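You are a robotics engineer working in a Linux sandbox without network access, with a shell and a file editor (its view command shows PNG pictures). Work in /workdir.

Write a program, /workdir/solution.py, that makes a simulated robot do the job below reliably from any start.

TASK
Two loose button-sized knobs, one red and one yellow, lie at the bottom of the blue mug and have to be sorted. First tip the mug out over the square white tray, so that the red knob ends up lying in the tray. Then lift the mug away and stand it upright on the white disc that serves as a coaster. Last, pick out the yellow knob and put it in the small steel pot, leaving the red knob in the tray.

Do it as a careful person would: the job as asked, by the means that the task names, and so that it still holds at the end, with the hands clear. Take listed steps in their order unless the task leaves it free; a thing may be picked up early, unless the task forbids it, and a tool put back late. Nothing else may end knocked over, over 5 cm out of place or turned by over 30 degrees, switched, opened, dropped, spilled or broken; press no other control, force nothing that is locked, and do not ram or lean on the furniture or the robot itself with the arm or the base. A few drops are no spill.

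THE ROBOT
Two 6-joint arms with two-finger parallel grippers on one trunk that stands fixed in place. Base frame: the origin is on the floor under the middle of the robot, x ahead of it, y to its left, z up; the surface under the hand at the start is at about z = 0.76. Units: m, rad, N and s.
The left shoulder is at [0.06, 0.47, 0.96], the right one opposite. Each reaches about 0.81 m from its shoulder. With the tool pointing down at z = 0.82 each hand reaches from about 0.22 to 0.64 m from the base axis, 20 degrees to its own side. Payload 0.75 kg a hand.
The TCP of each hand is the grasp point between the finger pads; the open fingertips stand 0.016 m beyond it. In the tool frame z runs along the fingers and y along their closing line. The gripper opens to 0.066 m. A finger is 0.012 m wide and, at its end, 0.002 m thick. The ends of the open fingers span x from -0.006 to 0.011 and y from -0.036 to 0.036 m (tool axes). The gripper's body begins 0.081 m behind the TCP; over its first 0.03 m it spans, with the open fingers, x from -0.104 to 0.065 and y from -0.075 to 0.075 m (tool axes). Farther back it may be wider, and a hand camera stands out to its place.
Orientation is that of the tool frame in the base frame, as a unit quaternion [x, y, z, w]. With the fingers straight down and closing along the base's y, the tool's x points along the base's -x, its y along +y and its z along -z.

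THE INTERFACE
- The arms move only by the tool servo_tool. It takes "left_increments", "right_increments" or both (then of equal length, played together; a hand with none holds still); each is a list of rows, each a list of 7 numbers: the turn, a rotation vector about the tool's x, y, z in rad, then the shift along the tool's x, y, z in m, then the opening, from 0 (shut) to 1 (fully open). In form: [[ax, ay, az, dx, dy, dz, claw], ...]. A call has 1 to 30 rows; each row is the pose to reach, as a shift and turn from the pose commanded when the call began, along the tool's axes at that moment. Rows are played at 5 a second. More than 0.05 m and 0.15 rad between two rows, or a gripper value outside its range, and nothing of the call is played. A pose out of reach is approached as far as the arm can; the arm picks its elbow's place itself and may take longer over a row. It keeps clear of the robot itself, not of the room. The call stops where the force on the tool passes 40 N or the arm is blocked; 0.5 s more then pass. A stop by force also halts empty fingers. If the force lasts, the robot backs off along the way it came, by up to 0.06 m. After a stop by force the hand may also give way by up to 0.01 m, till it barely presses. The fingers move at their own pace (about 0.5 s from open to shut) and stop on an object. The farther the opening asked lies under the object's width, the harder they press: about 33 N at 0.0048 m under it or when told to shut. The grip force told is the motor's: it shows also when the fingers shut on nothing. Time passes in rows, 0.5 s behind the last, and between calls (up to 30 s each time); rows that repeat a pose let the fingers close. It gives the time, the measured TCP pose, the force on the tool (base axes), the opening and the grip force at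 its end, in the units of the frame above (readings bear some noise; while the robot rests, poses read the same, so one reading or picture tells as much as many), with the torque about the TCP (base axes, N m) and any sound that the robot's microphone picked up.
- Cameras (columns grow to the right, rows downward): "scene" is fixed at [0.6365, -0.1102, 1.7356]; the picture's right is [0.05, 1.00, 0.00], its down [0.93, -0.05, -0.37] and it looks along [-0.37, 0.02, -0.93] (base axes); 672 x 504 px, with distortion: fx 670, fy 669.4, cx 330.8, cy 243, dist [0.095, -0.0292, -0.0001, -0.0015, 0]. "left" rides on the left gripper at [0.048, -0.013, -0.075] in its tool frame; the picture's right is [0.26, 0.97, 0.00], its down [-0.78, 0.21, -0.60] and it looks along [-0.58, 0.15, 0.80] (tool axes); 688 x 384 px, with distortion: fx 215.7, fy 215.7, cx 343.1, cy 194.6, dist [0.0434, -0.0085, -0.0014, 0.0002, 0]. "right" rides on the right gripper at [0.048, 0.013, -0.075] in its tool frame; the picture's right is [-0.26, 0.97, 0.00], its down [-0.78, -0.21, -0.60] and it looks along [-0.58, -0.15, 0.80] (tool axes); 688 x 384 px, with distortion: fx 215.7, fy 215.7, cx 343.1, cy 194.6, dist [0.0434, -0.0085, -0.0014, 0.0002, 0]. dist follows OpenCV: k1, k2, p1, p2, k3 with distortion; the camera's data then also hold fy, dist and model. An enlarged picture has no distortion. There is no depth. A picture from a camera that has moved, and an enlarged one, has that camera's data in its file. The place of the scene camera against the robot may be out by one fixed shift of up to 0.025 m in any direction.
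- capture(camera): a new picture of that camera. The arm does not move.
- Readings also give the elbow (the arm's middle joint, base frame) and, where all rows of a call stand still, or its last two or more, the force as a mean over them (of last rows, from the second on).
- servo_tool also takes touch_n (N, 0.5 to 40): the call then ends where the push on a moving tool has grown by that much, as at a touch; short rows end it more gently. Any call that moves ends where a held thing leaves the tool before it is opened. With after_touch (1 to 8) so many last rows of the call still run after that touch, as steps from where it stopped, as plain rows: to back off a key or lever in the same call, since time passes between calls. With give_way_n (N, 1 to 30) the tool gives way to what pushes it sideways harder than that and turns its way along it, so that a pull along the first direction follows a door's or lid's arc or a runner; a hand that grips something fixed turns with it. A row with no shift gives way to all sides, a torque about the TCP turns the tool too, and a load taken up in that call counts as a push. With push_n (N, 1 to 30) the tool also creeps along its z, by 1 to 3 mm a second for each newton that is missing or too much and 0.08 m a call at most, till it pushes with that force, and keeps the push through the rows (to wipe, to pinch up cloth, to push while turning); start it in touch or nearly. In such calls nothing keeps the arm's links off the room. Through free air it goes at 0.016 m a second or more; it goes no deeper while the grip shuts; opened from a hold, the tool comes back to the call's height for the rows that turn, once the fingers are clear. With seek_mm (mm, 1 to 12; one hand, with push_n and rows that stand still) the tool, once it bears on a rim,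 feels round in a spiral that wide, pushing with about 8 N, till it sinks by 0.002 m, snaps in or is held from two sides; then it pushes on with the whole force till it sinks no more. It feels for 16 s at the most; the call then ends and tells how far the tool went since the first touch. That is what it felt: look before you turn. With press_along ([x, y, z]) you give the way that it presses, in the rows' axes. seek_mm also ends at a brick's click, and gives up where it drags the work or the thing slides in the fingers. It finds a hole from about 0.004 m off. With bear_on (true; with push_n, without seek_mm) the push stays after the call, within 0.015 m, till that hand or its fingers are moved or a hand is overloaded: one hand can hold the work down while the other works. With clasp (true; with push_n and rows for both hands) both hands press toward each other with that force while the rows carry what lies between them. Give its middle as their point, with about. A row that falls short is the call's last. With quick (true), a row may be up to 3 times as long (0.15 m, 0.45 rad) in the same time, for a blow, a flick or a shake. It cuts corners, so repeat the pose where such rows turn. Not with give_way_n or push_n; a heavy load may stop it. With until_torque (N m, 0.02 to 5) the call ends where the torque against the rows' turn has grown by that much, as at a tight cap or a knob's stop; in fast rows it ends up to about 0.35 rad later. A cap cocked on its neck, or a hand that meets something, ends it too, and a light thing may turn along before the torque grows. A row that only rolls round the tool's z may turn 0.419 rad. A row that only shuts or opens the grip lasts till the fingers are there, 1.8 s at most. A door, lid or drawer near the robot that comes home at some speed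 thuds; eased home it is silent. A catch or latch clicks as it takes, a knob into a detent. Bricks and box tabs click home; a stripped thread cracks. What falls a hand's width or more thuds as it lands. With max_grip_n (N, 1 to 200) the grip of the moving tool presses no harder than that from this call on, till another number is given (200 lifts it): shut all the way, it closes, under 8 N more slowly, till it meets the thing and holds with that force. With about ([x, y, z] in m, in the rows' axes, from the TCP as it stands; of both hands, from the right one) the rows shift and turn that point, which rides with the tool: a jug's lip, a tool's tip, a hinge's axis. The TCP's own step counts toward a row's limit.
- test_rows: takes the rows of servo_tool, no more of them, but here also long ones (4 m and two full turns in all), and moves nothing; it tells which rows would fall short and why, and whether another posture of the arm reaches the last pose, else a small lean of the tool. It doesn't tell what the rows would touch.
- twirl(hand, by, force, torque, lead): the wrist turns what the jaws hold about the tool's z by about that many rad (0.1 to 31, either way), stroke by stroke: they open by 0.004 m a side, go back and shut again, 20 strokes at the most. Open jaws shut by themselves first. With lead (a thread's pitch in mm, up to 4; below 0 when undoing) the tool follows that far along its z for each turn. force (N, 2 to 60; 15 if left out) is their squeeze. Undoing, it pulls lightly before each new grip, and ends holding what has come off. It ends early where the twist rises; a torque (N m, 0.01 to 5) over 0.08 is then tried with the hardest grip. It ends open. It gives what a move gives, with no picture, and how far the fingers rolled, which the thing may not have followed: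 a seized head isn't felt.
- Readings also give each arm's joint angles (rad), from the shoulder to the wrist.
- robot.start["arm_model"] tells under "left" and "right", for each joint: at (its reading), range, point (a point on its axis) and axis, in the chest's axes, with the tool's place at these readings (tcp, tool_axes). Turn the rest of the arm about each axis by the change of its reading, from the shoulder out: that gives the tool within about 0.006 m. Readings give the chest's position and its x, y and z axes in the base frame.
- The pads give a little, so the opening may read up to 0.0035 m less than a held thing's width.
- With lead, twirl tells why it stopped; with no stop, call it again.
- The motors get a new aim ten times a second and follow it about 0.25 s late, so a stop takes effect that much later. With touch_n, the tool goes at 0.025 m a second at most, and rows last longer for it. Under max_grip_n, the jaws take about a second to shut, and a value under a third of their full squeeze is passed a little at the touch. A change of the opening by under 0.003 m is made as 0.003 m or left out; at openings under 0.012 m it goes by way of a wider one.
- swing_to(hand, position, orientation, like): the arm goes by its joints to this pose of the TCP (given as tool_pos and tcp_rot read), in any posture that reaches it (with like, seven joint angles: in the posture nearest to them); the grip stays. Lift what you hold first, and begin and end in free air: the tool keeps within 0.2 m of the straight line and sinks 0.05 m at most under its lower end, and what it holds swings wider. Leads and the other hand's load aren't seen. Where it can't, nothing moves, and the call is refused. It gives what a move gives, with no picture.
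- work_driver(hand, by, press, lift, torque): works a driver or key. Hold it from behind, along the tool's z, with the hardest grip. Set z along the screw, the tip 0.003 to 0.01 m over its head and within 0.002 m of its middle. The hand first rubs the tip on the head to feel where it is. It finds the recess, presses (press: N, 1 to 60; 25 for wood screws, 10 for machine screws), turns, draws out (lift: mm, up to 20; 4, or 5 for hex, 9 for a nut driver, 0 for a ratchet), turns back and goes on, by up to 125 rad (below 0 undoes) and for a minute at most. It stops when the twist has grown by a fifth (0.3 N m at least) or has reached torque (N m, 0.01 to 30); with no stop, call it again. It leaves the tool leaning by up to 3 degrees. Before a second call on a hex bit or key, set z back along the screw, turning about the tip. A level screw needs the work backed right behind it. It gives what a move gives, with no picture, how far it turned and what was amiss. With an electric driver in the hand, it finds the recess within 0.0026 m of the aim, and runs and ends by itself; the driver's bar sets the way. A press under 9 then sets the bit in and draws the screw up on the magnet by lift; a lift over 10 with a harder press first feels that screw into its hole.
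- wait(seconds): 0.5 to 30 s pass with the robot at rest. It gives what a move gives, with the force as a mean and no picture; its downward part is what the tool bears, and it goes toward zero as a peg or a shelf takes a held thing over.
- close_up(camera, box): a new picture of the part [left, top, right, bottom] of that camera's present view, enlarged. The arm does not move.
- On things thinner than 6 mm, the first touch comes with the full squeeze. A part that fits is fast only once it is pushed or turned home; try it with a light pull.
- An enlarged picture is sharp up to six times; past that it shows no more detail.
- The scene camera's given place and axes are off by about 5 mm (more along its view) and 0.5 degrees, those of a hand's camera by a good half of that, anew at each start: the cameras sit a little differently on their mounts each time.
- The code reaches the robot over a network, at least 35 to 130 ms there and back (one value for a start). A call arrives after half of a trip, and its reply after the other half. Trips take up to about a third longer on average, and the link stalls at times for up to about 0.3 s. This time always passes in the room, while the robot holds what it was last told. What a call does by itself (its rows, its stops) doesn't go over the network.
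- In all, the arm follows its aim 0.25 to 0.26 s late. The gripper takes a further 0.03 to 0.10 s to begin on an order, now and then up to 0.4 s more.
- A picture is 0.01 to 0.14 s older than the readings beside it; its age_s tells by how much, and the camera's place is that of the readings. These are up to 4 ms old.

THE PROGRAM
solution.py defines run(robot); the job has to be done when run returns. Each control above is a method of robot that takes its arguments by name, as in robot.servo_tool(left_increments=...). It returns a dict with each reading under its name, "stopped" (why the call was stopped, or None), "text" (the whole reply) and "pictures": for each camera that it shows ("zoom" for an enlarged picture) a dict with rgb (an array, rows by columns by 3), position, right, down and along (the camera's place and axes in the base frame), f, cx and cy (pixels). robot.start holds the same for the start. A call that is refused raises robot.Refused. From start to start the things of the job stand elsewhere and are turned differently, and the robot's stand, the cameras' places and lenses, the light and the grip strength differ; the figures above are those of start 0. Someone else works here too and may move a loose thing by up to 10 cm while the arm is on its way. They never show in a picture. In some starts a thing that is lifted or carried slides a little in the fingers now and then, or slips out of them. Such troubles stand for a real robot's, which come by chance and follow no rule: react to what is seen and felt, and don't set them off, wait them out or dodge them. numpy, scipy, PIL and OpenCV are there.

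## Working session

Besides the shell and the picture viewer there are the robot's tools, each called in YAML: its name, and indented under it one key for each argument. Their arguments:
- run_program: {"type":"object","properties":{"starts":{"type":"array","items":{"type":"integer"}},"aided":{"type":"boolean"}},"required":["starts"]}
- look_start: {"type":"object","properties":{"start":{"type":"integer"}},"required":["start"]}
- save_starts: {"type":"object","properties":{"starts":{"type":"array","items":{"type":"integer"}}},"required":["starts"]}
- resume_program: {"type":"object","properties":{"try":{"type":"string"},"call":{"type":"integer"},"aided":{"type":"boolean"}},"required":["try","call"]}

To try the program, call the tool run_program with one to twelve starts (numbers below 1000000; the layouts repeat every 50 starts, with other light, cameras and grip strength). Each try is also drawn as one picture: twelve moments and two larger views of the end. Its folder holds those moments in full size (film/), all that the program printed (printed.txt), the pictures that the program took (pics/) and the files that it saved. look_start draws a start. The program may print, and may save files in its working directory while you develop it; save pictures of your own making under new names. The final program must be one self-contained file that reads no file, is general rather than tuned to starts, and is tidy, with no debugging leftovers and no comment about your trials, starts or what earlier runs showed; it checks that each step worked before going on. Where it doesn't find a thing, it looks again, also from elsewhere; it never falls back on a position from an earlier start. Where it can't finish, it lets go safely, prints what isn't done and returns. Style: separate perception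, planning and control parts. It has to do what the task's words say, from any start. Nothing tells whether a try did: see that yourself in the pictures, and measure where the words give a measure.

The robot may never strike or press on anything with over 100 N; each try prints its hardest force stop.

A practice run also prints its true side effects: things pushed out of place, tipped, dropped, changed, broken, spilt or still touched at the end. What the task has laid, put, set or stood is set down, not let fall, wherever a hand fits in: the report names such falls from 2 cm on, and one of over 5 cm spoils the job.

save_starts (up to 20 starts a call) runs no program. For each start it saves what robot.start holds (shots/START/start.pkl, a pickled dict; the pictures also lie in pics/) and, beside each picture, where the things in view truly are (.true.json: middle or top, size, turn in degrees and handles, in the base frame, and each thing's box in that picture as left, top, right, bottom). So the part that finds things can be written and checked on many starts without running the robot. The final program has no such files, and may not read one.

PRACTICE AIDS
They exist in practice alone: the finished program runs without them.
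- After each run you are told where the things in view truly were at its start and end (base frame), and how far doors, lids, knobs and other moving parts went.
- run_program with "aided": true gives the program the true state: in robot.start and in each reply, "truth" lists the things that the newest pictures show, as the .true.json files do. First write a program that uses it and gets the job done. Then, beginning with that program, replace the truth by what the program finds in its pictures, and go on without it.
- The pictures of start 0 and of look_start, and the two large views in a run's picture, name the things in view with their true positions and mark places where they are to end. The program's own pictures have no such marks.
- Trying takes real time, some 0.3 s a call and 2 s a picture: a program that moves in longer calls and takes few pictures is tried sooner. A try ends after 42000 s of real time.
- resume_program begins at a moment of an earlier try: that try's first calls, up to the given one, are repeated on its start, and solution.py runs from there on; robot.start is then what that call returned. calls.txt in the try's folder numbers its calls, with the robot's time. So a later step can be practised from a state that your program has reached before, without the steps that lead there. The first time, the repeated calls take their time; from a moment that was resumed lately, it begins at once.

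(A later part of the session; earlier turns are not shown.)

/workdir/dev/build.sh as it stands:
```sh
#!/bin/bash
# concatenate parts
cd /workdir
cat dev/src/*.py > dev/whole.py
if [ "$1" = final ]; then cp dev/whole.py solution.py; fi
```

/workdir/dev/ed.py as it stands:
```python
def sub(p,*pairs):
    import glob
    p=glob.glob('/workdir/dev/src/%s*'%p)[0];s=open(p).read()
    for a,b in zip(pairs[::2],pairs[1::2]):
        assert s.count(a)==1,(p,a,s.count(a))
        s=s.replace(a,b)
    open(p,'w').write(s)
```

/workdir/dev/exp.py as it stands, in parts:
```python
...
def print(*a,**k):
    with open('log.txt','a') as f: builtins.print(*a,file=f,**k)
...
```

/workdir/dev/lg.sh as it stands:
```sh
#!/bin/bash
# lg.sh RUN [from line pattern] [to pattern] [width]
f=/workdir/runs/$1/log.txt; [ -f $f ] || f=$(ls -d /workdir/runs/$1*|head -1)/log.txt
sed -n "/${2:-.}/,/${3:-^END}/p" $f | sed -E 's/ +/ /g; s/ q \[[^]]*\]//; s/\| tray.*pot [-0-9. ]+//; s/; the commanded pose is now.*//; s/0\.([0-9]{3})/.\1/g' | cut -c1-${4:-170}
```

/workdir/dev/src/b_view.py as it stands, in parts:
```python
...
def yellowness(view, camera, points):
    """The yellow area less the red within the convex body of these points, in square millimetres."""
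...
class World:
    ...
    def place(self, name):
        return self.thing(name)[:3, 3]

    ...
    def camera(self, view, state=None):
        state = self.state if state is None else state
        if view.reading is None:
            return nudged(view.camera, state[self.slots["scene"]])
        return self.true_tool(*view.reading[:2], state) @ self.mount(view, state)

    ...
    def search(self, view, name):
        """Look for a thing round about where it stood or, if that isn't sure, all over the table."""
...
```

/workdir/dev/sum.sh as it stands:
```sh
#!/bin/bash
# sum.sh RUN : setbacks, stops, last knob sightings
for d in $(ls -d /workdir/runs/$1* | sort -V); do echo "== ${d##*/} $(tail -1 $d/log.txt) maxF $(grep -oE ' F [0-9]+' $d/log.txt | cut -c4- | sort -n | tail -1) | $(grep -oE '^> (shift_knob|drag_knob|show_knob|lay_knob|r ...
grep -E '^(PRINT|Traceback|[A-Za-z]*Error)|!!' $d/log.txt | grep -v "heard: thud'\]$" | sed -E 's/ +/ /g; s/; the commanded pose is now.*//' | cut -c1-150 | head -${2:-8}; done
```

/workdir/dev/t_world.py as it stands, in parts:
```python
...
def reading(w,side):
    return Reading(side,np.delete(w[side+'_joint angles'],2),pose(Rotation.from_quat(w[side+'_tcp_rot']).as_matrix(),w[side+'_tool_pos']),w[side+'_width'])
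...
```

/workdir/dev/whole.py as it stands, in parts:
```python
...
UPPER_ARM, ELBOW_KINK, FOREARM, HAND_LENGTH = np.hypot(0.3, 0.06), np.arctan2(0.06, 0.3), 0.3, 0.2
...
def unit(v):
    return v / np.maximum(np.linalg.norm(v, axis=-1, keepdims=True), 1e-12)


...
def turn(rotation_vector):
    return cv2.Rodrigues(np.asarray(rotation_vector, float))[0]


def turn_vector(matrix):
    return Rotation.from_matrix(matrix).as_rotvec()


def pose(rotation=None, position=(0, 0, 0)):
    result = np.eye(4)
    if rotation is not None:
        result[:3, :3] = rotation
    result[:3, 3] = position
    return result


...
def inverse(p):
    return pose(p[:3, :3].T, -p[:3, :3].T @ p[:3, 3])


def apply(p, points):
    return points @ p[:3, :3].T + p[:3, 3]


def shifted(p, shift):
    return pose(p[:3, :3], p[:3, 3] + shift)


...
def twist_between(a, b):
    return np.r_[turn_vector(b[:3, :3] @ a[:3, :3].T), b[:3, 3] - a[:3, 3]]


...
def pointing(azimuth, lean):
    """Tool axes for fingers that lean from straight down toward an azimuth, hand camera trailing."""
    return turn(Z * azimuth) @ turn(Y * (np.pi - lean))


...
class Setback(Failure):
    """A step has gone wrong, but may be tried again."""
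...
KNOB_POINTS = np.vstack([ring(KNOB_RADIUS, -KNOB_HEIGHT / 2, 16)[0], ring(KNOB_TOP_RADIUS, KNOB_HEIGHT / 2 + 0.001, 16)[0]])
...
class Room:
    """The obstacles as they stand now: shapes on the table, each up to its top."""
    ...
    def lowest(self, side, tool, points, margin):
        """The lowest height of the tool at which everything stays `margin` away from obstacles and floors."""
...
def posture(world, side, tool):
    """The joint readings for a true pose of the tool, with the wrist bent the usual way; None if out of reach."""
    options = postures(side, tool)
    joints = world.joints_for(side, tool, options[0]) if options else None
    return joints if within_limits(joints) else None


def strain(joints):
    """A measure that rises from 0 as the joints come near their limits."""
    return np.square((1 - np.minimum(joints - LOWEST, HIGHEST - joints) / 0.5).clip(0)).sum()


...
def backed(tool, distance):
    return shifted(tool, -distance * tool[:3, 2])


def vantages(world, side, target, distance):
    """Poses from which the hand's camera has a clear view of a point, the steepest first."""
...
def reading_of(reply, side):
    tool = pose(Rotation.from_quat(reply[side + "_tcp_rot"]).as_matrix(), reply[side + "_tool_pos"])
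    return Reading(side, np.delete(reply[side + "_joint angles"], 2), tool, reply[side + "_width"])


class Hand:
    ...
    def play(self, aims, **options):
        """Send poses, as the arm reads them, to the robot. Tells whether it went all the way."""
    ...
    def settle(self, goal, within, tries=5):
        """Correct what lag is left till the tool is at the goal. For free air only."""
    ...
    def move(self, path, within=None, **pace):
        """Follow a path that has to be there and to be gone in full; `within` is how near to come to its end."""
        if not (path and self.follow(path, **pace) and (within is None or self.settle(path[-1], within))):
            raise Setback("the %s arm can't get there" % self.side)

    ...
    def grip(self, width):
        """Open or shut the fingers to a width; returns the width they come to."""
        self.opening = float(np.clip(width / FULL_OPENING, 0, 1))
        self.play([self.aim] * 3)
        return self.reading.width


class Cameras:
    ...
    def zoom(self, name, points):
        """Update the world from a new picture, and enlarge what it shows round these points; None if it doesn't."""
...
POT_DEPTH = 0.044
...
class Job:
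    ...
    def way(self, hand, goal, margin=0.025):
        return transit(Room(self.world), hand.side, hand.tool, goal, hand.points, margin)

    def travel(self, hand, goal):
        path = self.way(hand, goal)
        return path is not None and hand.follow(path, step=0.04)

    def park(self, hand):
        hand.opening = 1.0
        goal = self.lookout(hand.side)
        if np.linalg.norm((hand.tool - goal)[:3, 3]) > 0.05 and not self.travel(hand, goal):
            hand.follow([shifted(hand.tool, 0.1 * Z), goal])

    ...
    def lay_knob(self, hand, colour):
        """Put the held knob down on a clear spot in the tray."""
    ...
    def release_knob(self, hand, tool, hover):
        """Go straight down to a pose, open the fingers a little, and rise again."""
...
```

View /tmp/m.png

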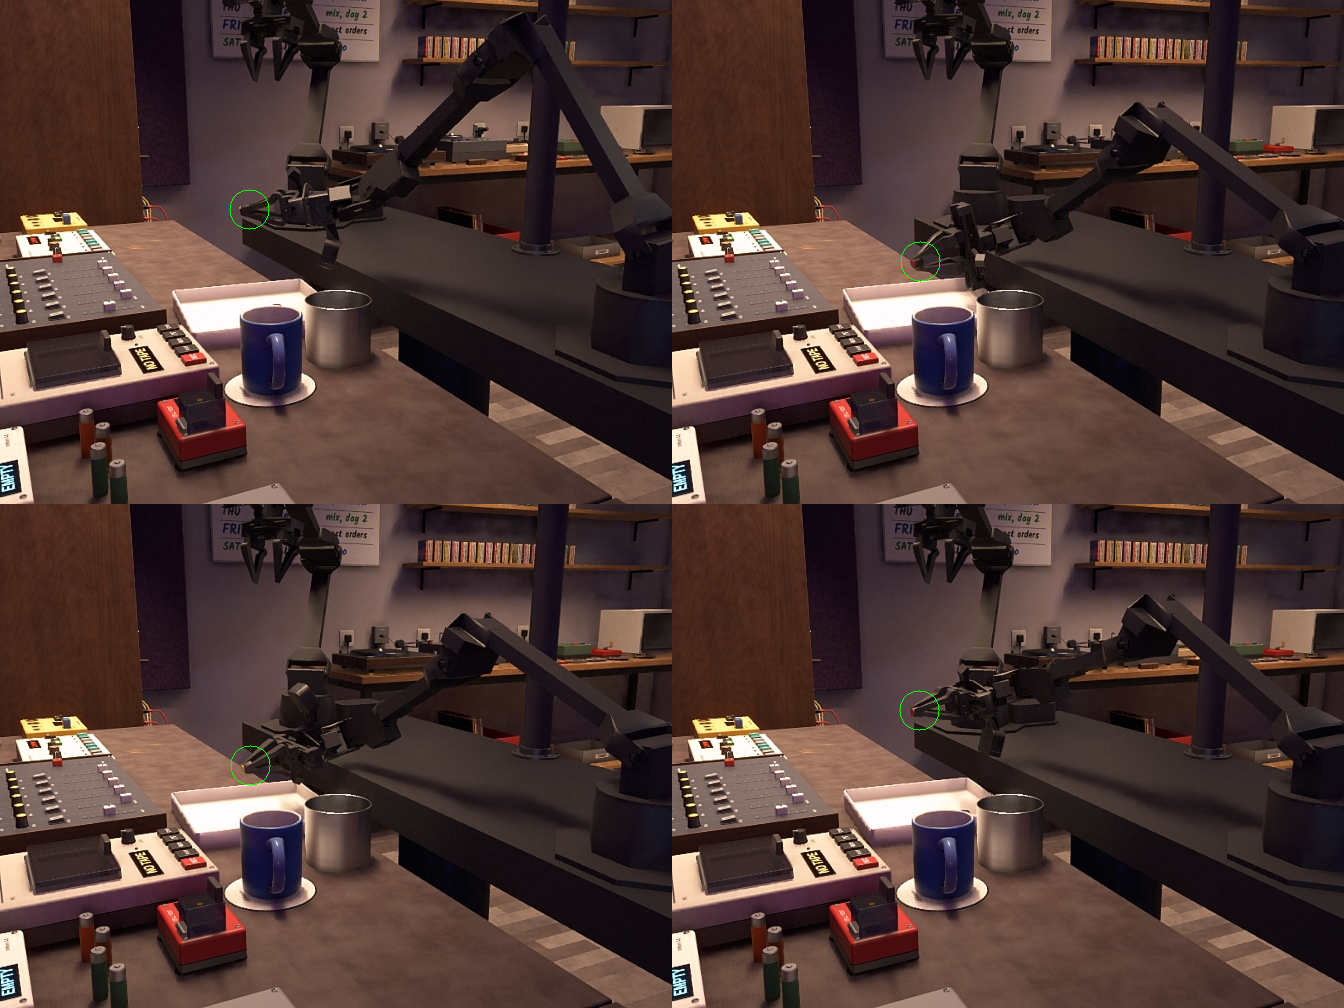

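```bash
cd /workdir && for d in $(ls -d runs/019* runs/020* runs/021* | sort -V); do echo -n "${d##*/}: "; grep -E '^> (take_mug)|held #|grip 0.000 -> 0.00|slipped' $d/log.txt | sed -E 's/ +/ /g; s/\|.*//; s/> take_mug.* (l|r).*t$/\n   \U\1/; s/grip 0.000 -> 0.00(.)(.)/w\1.\2/; s/held #[0-9]+ depth ([-0-9.]+) turn \[ ?[-0-9.]+ +[-0-9.]+ +([-0-9.]+) *\]/\1(\2)/; s/PRINT.*/SLIP/; s/held #[0-9]+ None/none/' | tr '\n' ' ' | sed -E 's/ +/ /g'; echo; done; grep -h 'grasp_force' runs/021_start10/*.txt | head -3
```

```text
019_start0: 
020_start2:  R w5.1 18.9(-2.5) 19.6(-0.) L w4.8 19.7(-3.9) 18.7(-0.1) 19.6(-1.3) 
020_start3:  R w5.2 20.6(3.7) 20.2(0.7) L w5.2 21.0(-3.5) 20.9(0.2) 19.8(0.5) 
020_start4:  R w4.4 18.8(-7.6) 12.7(1.3) L w4.8 17.5(4.5) none -0.2(0.3) -0.1(-1.) 
020_start5:  R w4.6 21.4(-8.5) 19.9(0.1) L w4.9 17.6(5.2) 17.4(-0.8) 16.1(-0.6) 
020_start6:  R w5.0 18.7(-0.2) 18.0(0.3) L w4.8 23.0(-6.2) 22.1(1.8) 22.0(-2.) 
020_start7:  R w4.7 20.6(-5.7) 20.1(-0.7) L w4.7 23.4(4.2) 23.9(-1.6) 22.7(0.2) 
020_start8:  R w4.2 18.8(-4.5) 18.8(-0.8) L w5.0 20.2(-2.6) 20.6(0.2) 20.6(-0.5) 
020_start9:  R w5.0 23.6(-8.) 23.8(-0.3) L w4.7 20.5(7.6) 20.1(0.5) 20.6(-0.1) 
021_start1:  R w4.9 20.0(1.) 14.5(-0.5) L L L L 
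021_start10:  R w5.1 20.4(8.7) SLIP R w5.1 18.3(-5.2) 17.4(-0.1) L w5.1 1.4(7.4) 1.3(-0.2) 1.9(0.1) L w4.3 16.1(3.8) 15.0(1.) 15.7(0.1) 
021_start11:  R w5.0 19.9(1.3) 19.5(-0.) L w3.6 21.2(-9.7) 22.6(-1.8) 21.3(3.1) 
021_start12:  R w5.1 16.7(-4.8) 16.4(-0.6) L w4.8 20.6(-6.8) 21.1(-2.5) 20.0(3.8) 
021_start13:  R w4.7 21.9(7.5) 24.1(0.3) L w4.6 19.7(-6.4) 21.2(-1.2) 20.0(0.4) L L w4.8 22.5(3.8) 22.2(0.7) 22.3(0.4) 
021_start14:  R w4.9 19.0(-5.8) 18.6(0.6) L w3.6 19.5(1.8) SLIP L 
021_start15:  R w4.9 17.4(-0.6) 17.0(0.3) L w5.1 18.1(-1.4) 18.3(0.8) 18.4(-0.6) 
021_start16:  R w4.9 19.5(-0.5) 18.7(-0.) L w4.7 19.7(6.9) 20.1(-0.7) 20.0(0.2) 
021_start17:  R w3.7 22.1(11.5) 22.0(-0.2) L w5.0 -4.8(-7.5) -4.7(0.1) 0.5(-2.8) L w5.0 22.1(-11.9) 23.5(-0.) 20.5(2.2) 
021_start18:  R w4.7 18.8(-5.8) 17.5(1.2) L w3.6 23.4(5.8) 27.5(-2.5) 29.3(-0.3) 
021_start19:  R w4.8 19.5(-4.4) 18.6(-0.1) L w3.8 21.7(7.9) 21.3(0.1) 21.4(0.1) 
021_start54:  R w5.1 17.6(2.3) 17.3(-0.1) L w5.1 22.5(-3.5) 22.0(2.2) 21.8(-1.3) 
```

```bash
cd /workdir && grep -B4 -A3 '!!.*\(force\|40\)' runs/021_start54/log.txt | grep -v thud | sed -E 's/ +/ /g; s/\| tray.*pot [-0-9. ]+//; s/; the commanded pose is now.*//; s/0\.([0-9]{3})/.\1/g' | cut -c1-200 | head -50; for d in $(ls -d runs/020* runs/021* | sort -V); do echo -n "${d##*/}:$(grep -oE ' F [0-9]+' $d/log.txt | cut -c4- | sort -n | tail -1) "; done
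```

```text
 l follow #450 at [ .345 -.095 .955] err [ 1.9 0.2 -3.8] 0.6° q [ 1.4 1. 0.8 -1.4 1.4 -1.3] w 17.2 F 30
 look #451 scene [] -> disc,mug,pot,tray mug 5.1 -1.6 -1.1° | mug .430 .224 .809 t0 y75 | knob .350 -.096 .945 t87 y91 | knob .292 -.036 .772 t180 y-28
> lay_knob #451 t=681.0 left
 l follow #452 at [ .364 -0.04 .825] err [ 1.8 -3. 1.2] 0.6° q [ 1. 1.1 0.5 -0. 1.5 -1. ] w 17.2 F 6
 !! #453 t=688.1 stopped in row 2 (left hand): the force on the tool passed its limit at 40 N (the readings are from after the stop)
 l settle x1 #453 FAILED at [ .364 -0.04 .825] err [-1.3 1.5 -4.5] 0.6° q [ 1. 1.1 0.6 0. 1.5 -1. ] w 17.2 F 13
PRINT #453 t=688 Trying again: the left arm can't get there.
> recover #453 t=688.1
> sort_knobs #453 t=688.1
> count_knobs #453 t=688.1
 !! #454 t=689.2 stopped in row 3 (left hand): the force on the tool passed its limit at 40 N (the readings are from after the stop)
 l follow #454 FAILED at [0.23 0.32 1.17] err [ 135.5 -358.9 -331.6] 102.1° q [ 1. 1.1 0.6 -0. 1.5 -1. ] w 65.9 F 37
 l follow #454 FAILED at [0.23 0.32 1.17] err [ 135.5 -358.9 -331.6] 102.1° q [ 1. 1.1 0.6 -0. 1.5 -1. ] w 65.9 F 37
> confirm #454 t=689.2 tray
--
 look #458 left [] -> tray mug 4.9 -1.6 -1.1° | mug .430 .224 .809 t0 y75 | knob .374 -.003 .772 t180 y-115 | knob .292 -.036 .772 t180 y-28
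 knobs #459 left -> [ 0.38 -.001 .772] t180 y0 | knob .374 -.003 .772 t180 y-115 | knob .292 -.036 .772 t180 y-28
 look #460 scene [] -> disc,mug,pot,tray mug 4.9 -1.6 -1.1° | mug .430 .224 .809 t0 y75 | knob .374 -.003 .772 t180 y-115 | knob .292 -.036 .772 t180 y-28
 knobs #461 scene -> [ .239 -.081 .772] t96 y0 | knob .374 -.003 .772 t180 y-115 | knob .292 -.036 .772 t180 y-28
 !! #462 t=691.9 stopped in row 4 (left hand): the force on the tool passed its limit at 40 N (the readings are from after the stop)
 l follow #462 FAILED at [ .298 -.034 .884] err [ 63.8 -7.9 -32.4] 48.1° q [ 1. 1. 0.6 -0. 1.5 -0.9] w 65.9 F 36
 l follow #463 at [ 0.38 -0. .884] err [ 2.2 -2.5 7.2] 1.0° q [ 1. 0.8 0.9 -0. 1.3 0.1] w 65.9 F 33
 look #464 left [] -> tray mug 4.9 -1.6 -1.1° | mug .430 .224 .809 t0 y75 | knob .374 -.003 .772 t180 y-115 | knob .292 -.036 .772 t180 y-28
--
 l follow #587 at [ .303 -0.05 .823] err [-2.4 -1.7 -1.8] 0.4° q [ 1.1 1. 0.8 -0. 1.4 -0.9] w 16.8 F 7
 l settle x1 #588 at [ .303 -0.05 .823] err [ 0.1 -1.1 -1.6] 0.2° q [ 1.1 1. 0.8 0. 1.4 -0.9] w 16.8 F 37
> release_knob #588 t=880.0 left
 l follow #589 at [ .303 -0.05 .823] err [ 0.7 -1. -1. ] 0.3° q [ 1.1 1. 0.8 0. 1.4 -0.9] w 16.8 F 35
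 !! #590 t=882.7 stopped in row 5 (left hand): the force on the tool passed its limit at 40 N (the readings are from after the stop)
 l follow #590 FAILED at [ .303 -0.05 .783] err [0.7 1.5 1.6] 0.3° q [ 1.1 1. 0.8 0. 1.3 -0.9] w 16.8 F 5
PRINT #590 t=883 Trying again: the left arm can't get there.
> recover #590 t=882.7
020_start2:34 020_start3:34 020_start4:33 020_start5:31 020_start6:30 020_start7:29 020_start8:33 020_start9:32 021_start1:31 021_start10:29 021_start11:33 021_start12:30 021_start13:37 021_start14:25 021_start15:34 021_start16:35 021_start17:39 021_start18:29 021_start19:34 021_start54:39 
```

```bash
cd /workdir && python3 - <<'E'
import re,glob,numpy as np
rows=[]
for d in sorted(glob.glob('runs/02[01]*')):
    for l in open(d+'/log.txt'):
        m=re.search(r'^   (l|r) (follow|settle).* q \[([^]]*)\] w ([0-9.]+) F (\d+)',l)
        if m: rows.append((d[5:],m[1],np.array(m[3].split(),float),float(m[4]),int(m[5])))
q=np.array([r[2] for r in rows]);F=np.array([r[4] for r in rows]);w=np.array([r[3] for r in rows])
for laden in (0,1):
  for lo in np.arange(.4,2.0,.1):
    k=(abs(q[:,2]-lo)<.05)&((w<6)==laden)
    if k.any(): print(laden,'%.1f'%lo,k.sum(),np.percentile(F[k],[50,90,100]).round())
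for d in sorted(set(r[0] for r in rows)):
    k=np.array([r[0]==d for r in rows])&(w>6)
    print(d,[ (r[2][2],r[4]) for r in sorted([r for r,kk in zip(rows,k) if kk],key=lambda r:-r[4])[:2]],end='; ')
E
```

```text
0 0.5 6 [19. 36. 37.]
0 0.6 17 [32. 37. 38.]
0 0.7 31 [31. 35. 39.]
0 0.8 119 [29. 35. 37.]
0 0.9 106 [11. 30. 35.]
0 1.0 146 [19. 29. 33.]
0 1.1 133 [16. 27. 30.]
0 1.2 97 [15. 24. 28.]
0 1.3 33 [18. 25. 27.]
0 1.4 26 [14. 22. 24.]
0 1.5 77 [15. 17. 23.]
0 1.6 33 [13. 19. 22.]
0 1.7 213 [10. 14. 21.]
0 1.8 42 [ 9. 16. 17.]
0 1.9 36 [ 7. 10. 17.]
1 0.7 1 [10. 10. 10.]
1 0.8 6 [21. 33. 34.]
1 0.9 24 [12. 30. 31.]
1 1.0 36 [13. 26. 33.]
1 1.1 29 [12. 27. 31.]
1 1.2 29 [16. 24. 31.]
1 1.3 52 [16. 23. 28.]
1 1.4 59 [16. 22. 26.]
1 1.5 49 [15. 22. 25.]
1 1.6 25 [11. 20. 21.]
1 1.7 5 [15. 20. 21.]
1 1.8 5 [14. 18. 21.]
1 1.9 9 [13. 20. 22.]
020_start2 [(np.float64(0.5), 34), (np.float64(0.6), 32)]; 020_start3 [(np.float64(0.8), 30), (np.float64(1.1), 30)]; 020_start4 [(np.float64(0.8), 33), (np.float64(0.8), 32)]; 020_start5 [(np.float64(0.8), 31), (np.float64(1.0), 30)]; 020_start6 [(np.float64(0.6), 30), (np.float64(0.7), 27)]; 020_start7 [(np.float64(0.6), 29), (np.float64(0.7), 28)]; 020_start8 [(np.float64(0.8), 33), (np.float64(0.9), 30)]; 020_start9 [(np.float64(0.9), 32), (np.float64(0.8), 30)]; 021_start1 [(np.float64(0.7), 31), (np.float64(0.8), 30)]; 021_start10 [(np.float64(0.8), 29), (np.float64(0.8), 26)]; 021_start11 [(np.float64(0.7), 33), (np.float64(0.8), 27)]; 021_start12 [(np.float64(0.8), 30), (np.float64(1.0), 30)]; 021_start13 [(np.float64(0.5), 37), (np.float64(0.9), 28)]; 021_start14 [(np.float64(1.1), 25), (np.float64(1.2), 24)]; 021_start15 [(np.float64(0.6), 34), (np.float64(1.0), 28)]; 021_start16 [(np.float64(0.8), 35), (np.float64(0.8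), 31)]; 021_start17 [(np.float64(0.7), 39), (np.float64(0.8), 37)]; 021_start18 [(np.float64(0.7), 29), (np.float64(1.0), 28)]; 021_start19 [(np.float64(0.7), 34), (np.float64(1.0), 31)]; 021_start54 [(np.float64(0.7), 39), (np.float64(0.6), 38)]; 
```

```bash
cd /workdir && cat dev/ed.py && python3 - <<'E'
import sys; sys.path.insert(0,'dev')
from ed import sub
sub('d_','''    def play(self, aims, **options):
        """Send poses, as the arm reads them, to the robot. Tells whether it went all the way."""
        for first in range(0, len(aims), 30):
            steps = [inverse(self.aim) @ aim for aim in aims[first:first + 30]]
            rows = [[*turn_vector(step[:3, :3]).tolist(), *step[:3, 3].tolist(), self.opening] for step in steps]
            reply = self.robot.servo_tool(**{self.side + "_increments": rows}, **options)
            self.reading, self.aim = reading_of(reply, self.side), aims[first + len(steps) - 1]
            halted = reply["stopped"] or "out of reach" in reply["text"]
            if halted:
                self.aim, self.trim = self.reading.tool, np.zeros(6)
            if self.slipped:
                raise Setback("the %s slipped from the fingers" % self.hold.name)
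            if halted:
                return False
        return True
''','''    def play(self, aims):
        """Send poses, as the arm reads them, to the robot. Tells whether it went all the way."""
        stops = 0
        while aims:
            batch, aims = aims[:30], aims[30:]
            steps = [inverse(self.aim) @ aim for aim in batch]
            rows = [[*turn_vector(step[:3, :3]).tolist(), *step[:3, 3].tolist(), self.opening] for step in steps]
            reply = self.robot.servo_tool(**{self.side + "_increments": rows})
            halted = reply["stopped"] or "out of reach" in reply["text"]
            self.reading = reading_of(reply, self.side)
            self.aim = self.reading.tool if halted else batch[-1]
            if self.slipped:
                self.trim = np.zeros(6)
                raise Setback("the %s slipped from the fingers" % self.hold.name)
            if halted:
                stops += 1
                if stops > 2 or "force" not in (reply["stopped"] or ""):
                    self.trim = np.zeros(6)
                    return False
                # In a stretched arm the joints' friction alone can read as the force limit.
                reached = np.argmin([distance_between(self.aim, aim) for aim in batch])
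                aims = between(self.aim, batch[reached], 0.045, 0.145) + batch[reached + 1:] + aims
        return True
''')
sub('a_','''def between(a, b, step''','''def distance_between(a, b):
    """How far apart two poses are, a turn counting as the way it takes at a hand's length."""
    return np.linalg.norm(twist_between(a, b) * np.repeat([HAND_LENGTH, 1], 3))


def between(a, b, step''','''carried out."""



class''','''carried out."""


class''')
sub('c_','0.3 * strain(joints[0]) + (lean / 0.5) ** 2','0.7 * strain(joints[0]) + (lean / 0.5) ** 2',
'''def plan_showing(room, side, start, grip, points, eye):
    """A way to turn the cap of a held knob toward an eye, low over the tray."""
    options = []
    for azimuth, lean, roll in itertools.product(np.arange(12) * np.pi / 6, (1.4, 1.7, 2.0), np.arange(4) * np.pi / 2):
        tool = pose(pointing(azimuth, lean) @ turn(Z * roll), room.world.place("tray") + 0.1 * Z)
        tool[2, 3] = room.lowest(side, tool, points, 0.025)
        facing, joints = (tool @ inverse(grip))[:3, 2] @ unit(eye - tool[:3, 3]), posture(room.world, side, tool)
        if facing > 0.25 and joints is not None:
''','''def plan_showing(room, side, start, points, eye):
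    """A way to turn the fingertips toward an eye, low over the tray."""
    options = []
    for azimuth, lean, roll in itertools.product(np.arange(12) * np.pi / 6, (1.3, 1.5, 1.7), np.arange(4) * np.pi / 2):
        tool = pose(pointing(azimuth, lean) @ turn(Z * roll), room.world.place("tray") + 0.1 * Z)
        tool[2, 3] = room.lowest(side, tool, points, 0.025)
        facing, joints = tool[:3, 2] @ unit(eye - tool[:3, 3]), posture(room.world, side, tool)
        if facing > 0.3 and joints is not None:
''','strain(joints) + 10 * tool[2, 3] - 2 * facing','strain(joints) + 10 * tool[2, 3] - 3 * facing')
sub('e_','POT_DEPTH = 0.044','POT_DEPTH = 0.056',
'''    def park(self, hand):
        hand.opening = 1.0
''','''    def park(self, hand):
        hand.opening = 0.0 if hand.hold else 1.0
''',
'''        world = self.world
        for _ in range(8):
''','''        world = self.world
        for hand in self.hands.values():
            if hand.hold:
                self.lay_knob(hand, 0.0)
        for _ in range(8):
''',
'''                return self.release_knob(hand, pose(way[1][:3, :3], self.world.place("pot") + POT_DEPTH * Z), 0.075)
''','''                return self.leave_in_pot(hand, pose(way[1][:3, :3], self.world.place("pot") + POT_DEPTH * Z))
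''',
'''        """Turn the held knob's cap to the scene camera; returns its yellowness."""
        eye = self.world.camera(self.cameras.view("scene"))[:3, 3]
        hand.move(plan_showing(Room(self.world), hand.side, hand.tool, hand.hold.grip, hand.points, eye))
        view = self.cameras.zoom("scene", hand.tool[None, :3, 3] + [[0.02, 0.02, 0], [-0.02, -0.02, 0]])
        knob = apply(hand.tool @ inverse(hand.hold.grip), 1.8 * KNOB_POINTS)
        return yellowness(view, self.world.camera(view), knob) if view else 0.0
''','''        """Turn the underside of the held knob to the right hand's camera; returns the yellowness seen on it."""
        viewer = self.right
        vantage = min(vantages(self.world, viewer.side, self.world.place("tray") + 0.1 * Z, 0.28), key=lambda tool: tool[1, 3])
        hand.move(plan_showing(Room(self.world), hand.side, hand.tool, hand.points, apply(vantage, CAMERA_IN_TOOL)))
        self.travel(viewer, vantage)
        knob = apply(hand.tool @ inverse(hand.hold.grip), 2 * KNOB_POINTS)
        view = self.cameras.zoom(viewer.side, knob)
        colour = yellowness(view, self.world.camera(view), knob) if view else 0.0
        self.park(viewer)
        return colour
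''',
'''    def release_knob(self, hand, tool, hover):
        """Go straight down to a pose, open the fingers a little, and rise again."""
        hand.move([shifted(tool, hover * Z)], 0.002)
        hand.move([tool], step=0.01)
        hand.settle(tool, 0.002, tries=2)
        hand.hold = None
        hand.grip(hand.reading.width + 0.006)
        hand.move([shifted(tool, hover * Z)], step=0.015)
''','''    def release_knob(self, hand, tool, hover):
        """Go straight down to a pose and open the fingers a little."""
        hand.move([shifted(tool, hover * Z)], 0.002)
        hand.move([tool], step=0.01)
        hand.settle(tool, 0.002, tries=2)
        hand.hold = None
        hand.grip(hand.reading.width + 0.006)

    def leave_in_pot(self, hand, tool):
        """Let the knob go deep in the pot. The fingers come out shut, so that they can't catch on its rim."""
        self.release_knob(hand, tool, 0.075)
        if hand.grip(0) > 0.009:
            hand.move([shifted(tool, 0.01 * Z)])
            hand.grip(hand.reading.width + 0.007)
            hand.grip(0)
        hand.move([shifted(tool, 0.075 * Z)], step=0.015)
''',
'''        self.release_knob(hand, way[1], 0.04)
''','''        self.release_knob(hand, way[1], 0.04)
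        hand.move([backed(way[1], 0.04)], step=0.015)
''')
sub('c_','axes @ (np.array([0.048, 0, -0.075]) + distance','axes @ (CAMERA_IN_TOOL + distance')
sub('a_','''TOOL_IN_WRIST =''','''CAMERA_IN_TOOL = np.array([0.048, 0, -0.075])
TOOL_IN_WRIST =''')
E
dev/build.sh; cat dev/drv.py
```

```text
def sub(p,*pairs):
    import glob
    p=glob.glob('/workdir/dev/src/%s*'%p)[0];s=open(p).read()
    for a,b in zip(pairs[::2],pairs[1::2]):
        assert s.count(a)==1,(p,a,s.count(a))
        s=s.replace(a,b)
    open(p,'w').write(s)
import sys; sys.path.insert(0,'/workdir/dev')
from wrap import *
import whole
def run(robot):
    robot=instrument(robot)
    try: whole.run(robot)
    except Exception: log(traceback.format_exc());print('CRASH')
    log('END #%d t=%.0f'%(robot.n,robot.t))
```

run_program:
  starts: [54,15]
  aided: true

```text
start 54: the program ran to its end; ended at 436 s after 297 calls; force stops 0; side effects: none; picture: runs/022_start54/film.png
truly, at the start (base frame, m): mug middle [0.367, -0.353, 0.807], turned -4.0 degrees; badge tub middle [0.351, -0.062, 0.775], turned -7.0 degrees; spare knob middle [0.338, -0.351, 0.775], turned -4.0 degrees; badge tub top [0.351, -0.062, 0.763], turned -7.0 degrees; blank disc middle [0.427, 0.21, 0.761], turned -90.0 degrees; spare knob middle [0.36, -0.353, 0.775], turned -4.0 degrees; cleaning pot middle [0.301, 0.151, 0.803], turned 86.0 degrees; cassette recorder stop key middle [0.53, 0.093, 0.819], slid to -0.0 (shut 0.0, open 0.003); cassette recorder forward key middle [0.53, 0.124, 0.819], slid to -0.0 (shut 0.0, open 0.003); cassette recorder rewind key middle [0.53, 0.155, 0.819], slid to -0.0 (shut 0.0, open 0.003); mixer second channel fader middle [0.554, -0.069, 0.829], slid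 to 0.0 (shut 0.0, open 0.066); cassette recorder play key middle [0.53, 0.186, 0.819], slid to -0.0 (shut 0.0, open 0.003); cassette recorder level knob middle [0.583, 0.099, 0.825], turned to 135.0 degrees (shut 0.0, open 270.0); mixer first channel fader middle [0.587, -0.015, 0.829], slid to 0.033 (shut 0.0, open 0.066); cassette recorder record key middle [0.53, 0.217, 0.819], slid to -0.0 (shut 0.0, open 0.003); mixer third channel fader middle [0.554, -0.123, 0.829], slid to 0.0 (shut 0.0, open 0.066)
truly, at the end (base frame, m): mug middle [0.43, 0.223, 0.809], turned 73.0 degrees; badge tub middle [0.35, -0.063, 0.775], turned -7.0 degrees; spare knob middle [0.338, -0.086, 0.772], turned -102.0 degrees; badge tub top [0.35, -0.063, 0.763], turned -7.0 degrees; blank disc middle [0.429, 0.209, 0.761], turned -90.0 degrees; cleaning pot middle [0.301, 0.151, 0.803], turned 86.0 degrees
truly, parts that move: cassette recorder stop key slides from 0 (shut) to 3 (open) mm: -0 at the start, -0 to -0 on the way, -0 at the end; cassette recorder forward key slides from 0 (shut) to 3 (open) mm: -0 at the start, -0 to -0 on the way, -0 at the end; cassette recorder rewind key slides from 0 (shut) to 3 (open) mm: -0 at the start, -0 to -0 on the way, -0 at the end; mixer second channel fader slides from 0 (shut) to 66 (open) mm: 0 at the start, 0 to 0 on the way, 0 at the end; cassette recorder play key slides from 0 (shut) to 3 (open) mm: -0 at the start, -0 to -0 on the way, -0 at the end; cassette recorder level knob turns from 0 (shut) to 270 (open) degrees: 135 at the start, 135 to 135 on the way, 135 at the end; mixer first channel fader slides from 0 (shut) to 66 (open) mm: 33 at the start, 33 to 33 on the way, 33 at the end; cassette recorder record key slides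 from 0 (shut) to 3 (open) mm: -0 at the start, -0 to -0 on the way, -0 at the end

start 15: the program ran to its end; ended at 198 s after 131 calls; force stops 0; side effects: none; picture: runs/022_start15/film.png
truly, at the start (base frame, m): mug middle [0.389, -0.319, 0.807], turned -1.0 degrees; badge tub middle [0.334, -0.1, 0.775], turned 7.0 degrees; spare knob middle [0.36, -0.319, 0.775], turned -1.0 degrees; badge tub top [0.334, -0.1, 0.763], turned 7.0 degrees; blank disc middle [0.43, 0.17, 0.761], turned -90.0 degrees; spare knob middle [0.382, -0.319, 0.775], turned -1.0 degrees; cleaning pot middle [0.306, 0.27, 0.803], turned 106.0 degrees; mixer sixth channel fader middle [0.554, -0.285, 0.829], slid to 0.0 (shut 0.0, open 0.066); drum machine first step key middle [0.529, -0.496, 0.808], slid to -0.0 (shut 0.0, open 0.003); mixer fifth channel fader middle [0.554, -0.231, 0.829], slid to 0.0 (shut 0.0, open 0.066); mixer main fader middle [0.62, -0.368, 0.829], slid to 0.066 (shut 0.0, open 0.066); drum machine second step key middle [0.529, -0.532, 0.808], slid to -0.0 (shut 0.0, open 0.003); mixer fourth channel fader middle [0.554, -0.177, 0.829], slid to 0.0 (shut 0.0, open 0.066); drum machine voice selector middle [0.607, -0.505, 0.814], turned to 0.0 degrees (shut 0.0, open 120.0); cassette recorder stop key middle [0.53, 0.093, 0.819], slid to -0.0 (shut 0.0, open 0.003); mixer sixth channel mute switch middle [0.657, -0.285, 0.827], turned to -7.0 degrees (shut -7.0, open 7.0)
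truly, at the end (base frame, m): mug middle [0.419, 0.188, 0.809], turned 107.0 degrees; badge tub middle [0.335, -0.105, 0.775], turned 6.0 degrees; spare knob middle [0.376, -0.079, 0.773], turned -94.0 degrees; badge tub top [0.335, -0.105, 0.763], turned 6.0 degrees; blank disc middle [0.43, 0.17, 0.761], turned -90.0 degrees; spare knob middle [0.278, 0.285, 0.772], turned -21.0 degrees; cleaning pot middle [0.306, 0.27, 0.803], turned 106.0 degrees
truly, parts that move: mixer sixth channel fader slides from 0 (shut) to 66 (open) mm: 0 at the start, 0 to 0 on the way, 0 at the end; drum machine first step key slides from 0 (shut) to 3 (open) mm: -0 at the start, -0 to -0 on the way, -0 at the end; mixer fifth channel fader slides from 0 (shut) to 66 (open) mm: 0 at the start, 0 to 0 on the way, 0 at the end; mixer main fader slides from 0 (shut) to 66 (open) mm: 66 at the start, 66 to 66 on the way, 66 at the end; drum machine second step key slides from 0 (shut) to 3 (open) mm: -0 at the start, -0 to -0 on the way, -0 at the end; mixer fourth channel fader slides from 0 (shut) to 66 (open) mm: 0 at the start, 0 to 0 on the way, 0 at the end; drum machine voice selector turns from 0 (shut) to 120 (open) degrees: 0 at the start, 0 to 0 on the way, 0 at the end; cassette recorder stop key slides from 0 (shut) to 3 (open) mm: -0 at the start, -0 to -0 on the way, -0 at the end
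```

```bash
cd /workdir && dev/sum.sh 022; grep -nE '^>|PRINT|!!|knobs #|grip ' runs/022_start54/log.txt | sed -E 's/ +/ /g; s/; the commanded pose is now.*//; s/0\.([0-9]{3})/.\1/g' | sed -n '/pot_knob/,$p' | grep -vE '> (confirm|hover|release_knob|locate)' | cut -c1-170 | head -50; dev/lg.sh 022_start15 leave_in_pot count_knobs; ls runs/022_start54/pics | tr '\n' ' ' | cut -c1-900
```

```text
== 022_start15 END #131 t=198 maxF 35 | 
== 022_start54 END #297 t=436 maxF 32 | 
PRINT #120 t=186 Trying again: the knob is not where it was.
PRINT #134 t=204 Trying again: the knob is not where it was.
PRINT #146 t=221 Trying again: the knob is not where it was.
PRINT #158 t=238 Trying again: the knob is not where it was.
PRINT #171 t=256 Trying again: the knob is not where it was.
PRINT #183 t=272 Trying again: the knob is not where it was.
PRINT #195 t=289 Trying again: the knob is not where it was.
PRINT #207 t=306 Trying again: the knob is not where it was.
110:> pot_knob #86 t=136.5
111:> take_knob #86 t=136.5 left
116: knobs #90 left -> [ .304 -.001 .772] t96 y101 | knob .338 -.085 .772 t0 y-102 | knob .295 -.001 .773 t97 y75
119: knobs #93 left -> [ .305 -0. .772] t96 y95 | knob .338 -.085 .772 t0 y-102 | knob .295 -.001 .773 t97 y75
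123: grip .000 -> .0179
130:> leave_in_pot #103 t=163.3 left
135: grip .024 -> .0238
136: grip .000 -> .0000
138:> count_knobs #109 t=172.9
143: knobs #113 right -> [ .346 -.085 .771] t0 y-281 | knob .338 -.086 .772 t0 y-102 | knob .291 .167 .772 t0 y-121
145: knobs #115 left -> [ .346 -.085 .771] t0 y-358 | knob .338 -.086 .772 t0 y-102 | knob .291 .167 .772 t0 y-121
147: knobs #117 scene -> [ .346 -.086 .772] t96 y-68 [ 0.24 -.079 .772] t96 y0 | knob .338 -.086 .772 t0 y-102
148:> pot_knob #117 t=177.3
149:> take_knob #117 t=177.3 left
153: knobs #120 left -> | knob .338 -.086 .772 t0 y-102
154:PRINT #120 t=186 Trying again: the knob is not where it was.
155:> recover #120 t=186.0
158:> sort_knobs #122 t=193.7
159:> count_knobs #122 t=193.7
163: knobs #125 right -> [ .346 -.085 .771] t0 y-285 | knob .338 -.086 .772 t0 y-102
165: knobs #127 left -> [ .346 -.085 .771] t0 y-344 | knob .338 -.086 .772 t0 y-102 | knob .291 .167 .772 t0 y-121
167: knobs #129 scene -> [ .346 -.086 .772] t96 y-67 [ 0.24 -.079 .772] t96 y0 | knob .338 -.086 .772 t0 y-102
168:> pot_knob #129 t=193.7
169:> take_knob #129 t=193.7 left
174: knobs #134 left -> | knob .338 -.086 .772 t0 y-102
175:PRINT #134 t=204 Trying again: the knob is not where it was.
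176:> recover #134 t=204.3
179:> sort_knobs #136 t=212.1
180:> count_knobs #136 t=212.1
184: knobs #139 right -> [ .346 -.085 .771] t0 y-284 | knob .338 -.086 .772 t0 y-102
186: knobs #141 left -> [ .346 -.085 .771] t0 y-339 | knob .338 -.086 .772 t0 y-102 | knob .291 .167 .772 t0 y-121
188: knobs #143 scene -> [ .346 -.086 .772] t96 y-67 [ 0.24 -.079 .772] t96 y0 | knob .338 -.086 .772 t0 y-102
189:> pot_knob #143 t=212.1
190:> take_knob #143 t=212.1 left
194: knobs #146 left -> | knob .338 -.086 .772 t0 y-102
195:PRINT #146 t=221 Trying again: the knob is not where it was.
196:> recover #146 t=221.0
199:> sort_knobs #148 t=228.9
200:> count_knobs #148 t=228.9
204: knobs #151 right -> [ .346 -.085 .771] t0 y-281 | knob .338 -.086 .772 t0 y-102
206: knobs #153 left -> [ .346 -.085 .771] t0 y-340 | knob .338 -.086 .772 t0 y-102 | knob .291 .167 .772 t0 y-121
208: knobs #155 scene -> [ .345 -.086 .772] t96 y-67 [ 0.24 -.079 .772] t96 y0 | knob .338 -.086 .772 t0 y-102
209:> pot_knob #155 t=228.9
210:> take_knob #155 t=228.9 left
214: knobs #158 left -> | knob .338 -.086 .772 t0 y-102
215:PRINT #158 t=238 Trying again: the knob is not where it was.
216:> recover #158 t=238.1
219:> sort_knobs #160 t=245.9
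220:> count_knobs #160 t=245.9
224: knobs #163 right -> [ .346 -.085 .771] t0 y-280 | knob .338 -.086 .772 t0 y-102
> leave_in_pot #111 t=172.7 left
> release_knob #111 t=172.7 left
 l follow #112 at [.311 .269 .891] err [-0.4 1.1 -1.2] 0.4° w 16.7 F 7
 l follow #113 at [.311 .269 .816] err [-1.3 1.6 -0.9] 0.4° w 16.7 F 7
 l settle x1 #114 at [.311 .269 .816] err [ 1.6 -0.7 0.6] 0.2° w 16.7 F 13
 grip .023 -> .0226
 grip .000 -> .0000
 l follow #117 at [.311 .269 .891] err [ 0.9 0.9 -0.2] 0.2° w 0.0 F 9
> count_knobs #117 t=182.2
000_left.json 000_left.png 000_right.json 000_right.png 000_scene.json 000_scene.png 003_scene.json 003_scene.png 004_right.json 004_right.png 005_left.json 005_left.png 008_right.json 008_right.png 010_left.json 010_left.png 011_scene.json 011_scene.png 015_right.json 015_right.png 019_right.json 019_right.png 022_right.json 022_right.png 028_scene.json 028_scene.png 029_right.json 029_right.png 033_scene.json 033_scene.png 034_right.json 034_right.png 046_left.json 046_left.png 051_left.json 051_left.png 053_left.json 053_left.png 059_scene.json 059_scene.png 060_left.json 060_left.png 063_scene.json 063_scene.png 078_scene.json 078_scene.png 079_left.json 079_left.png 082_scene.json 082_scene.png 083_left.json 083_left.png 093_left.json 093_left.png 094_left.json 094_left.png 095_scene.json 095_scene.png 097_scene.json 097_scene.png 098_right.json 098_right.png 099_zoom.json 099_zoom.
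```

```bash
cd /workdir && cat dev/v_knob.py | head -30; python3 dev/v_knob.py 022_start54:117
```

```text
"""v_knob.py RUN:n,n ... draws knob fits"""
import sys; sys.path.insert(0,'/workdir/dev')
from replay import *
import whole
ims=[];fk=whole.fit_knob;tried=[]
def spy(*a): r=fk(*a);tried.append(r);return r
whole.fit_knob=spy
for a in sys.argv[1:]:
    d,ns=a.split(':');ns=[int(n) for n in ns.split(',')]
    for r in looks('/workdir/runs/'+d,'knob'):
        if r['n']>max(ns): break
        if r['n'] not in ns: continue
        W,v=r['W'],r['v'];cam=W.camera(v);tried.clear();ks=find_knobs(v,cam,Area(*r['area']))
        print(d,r['n'],[('%.3f %.3f t%d'%(*p[:2,3],np.degrees(np.arccos(p[2,2]))),round(float(s),2)) for p,s in tried],[round(k.yellowness) for k in ks])
        im=np.ascontiguousarray((v.rgb*(0.7+0.3*v.clear[...,None])).astype(np.uint8))
        for p,s in tried:
            for q in silhouette(v,cam,apply(p,KNOB_POINTS))[0]: cv2.circle(im,tuple(q.astype(int).tolist()),1,(0,255,0) if s>.42 else (255,0,0),-1)
        k=min(460/im.shape[1],400/im.shape[0]);im=cv2.resize(im,None,fx=k,fy=k);o=np.zeros((400,460,3),np.uint8);o[:im.shape[0],:im.shape[1]]=im[:400,:460];ims.append(o)
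while len(ims)%3: ims.append(ims[0]*0)
cv2.imwrite('/tmp/m.png',np.vstack([np.hstack(ims[i:i+3]) for i in range(0,len(ims),3)])[...,::-1])
022_start54 117 [('0.337 -0.109 t96', 0.32), ('0.346 -0.086 t96', 0.46), ('0.240 -0.079 t96', 0.56)] [-68, 0]
```

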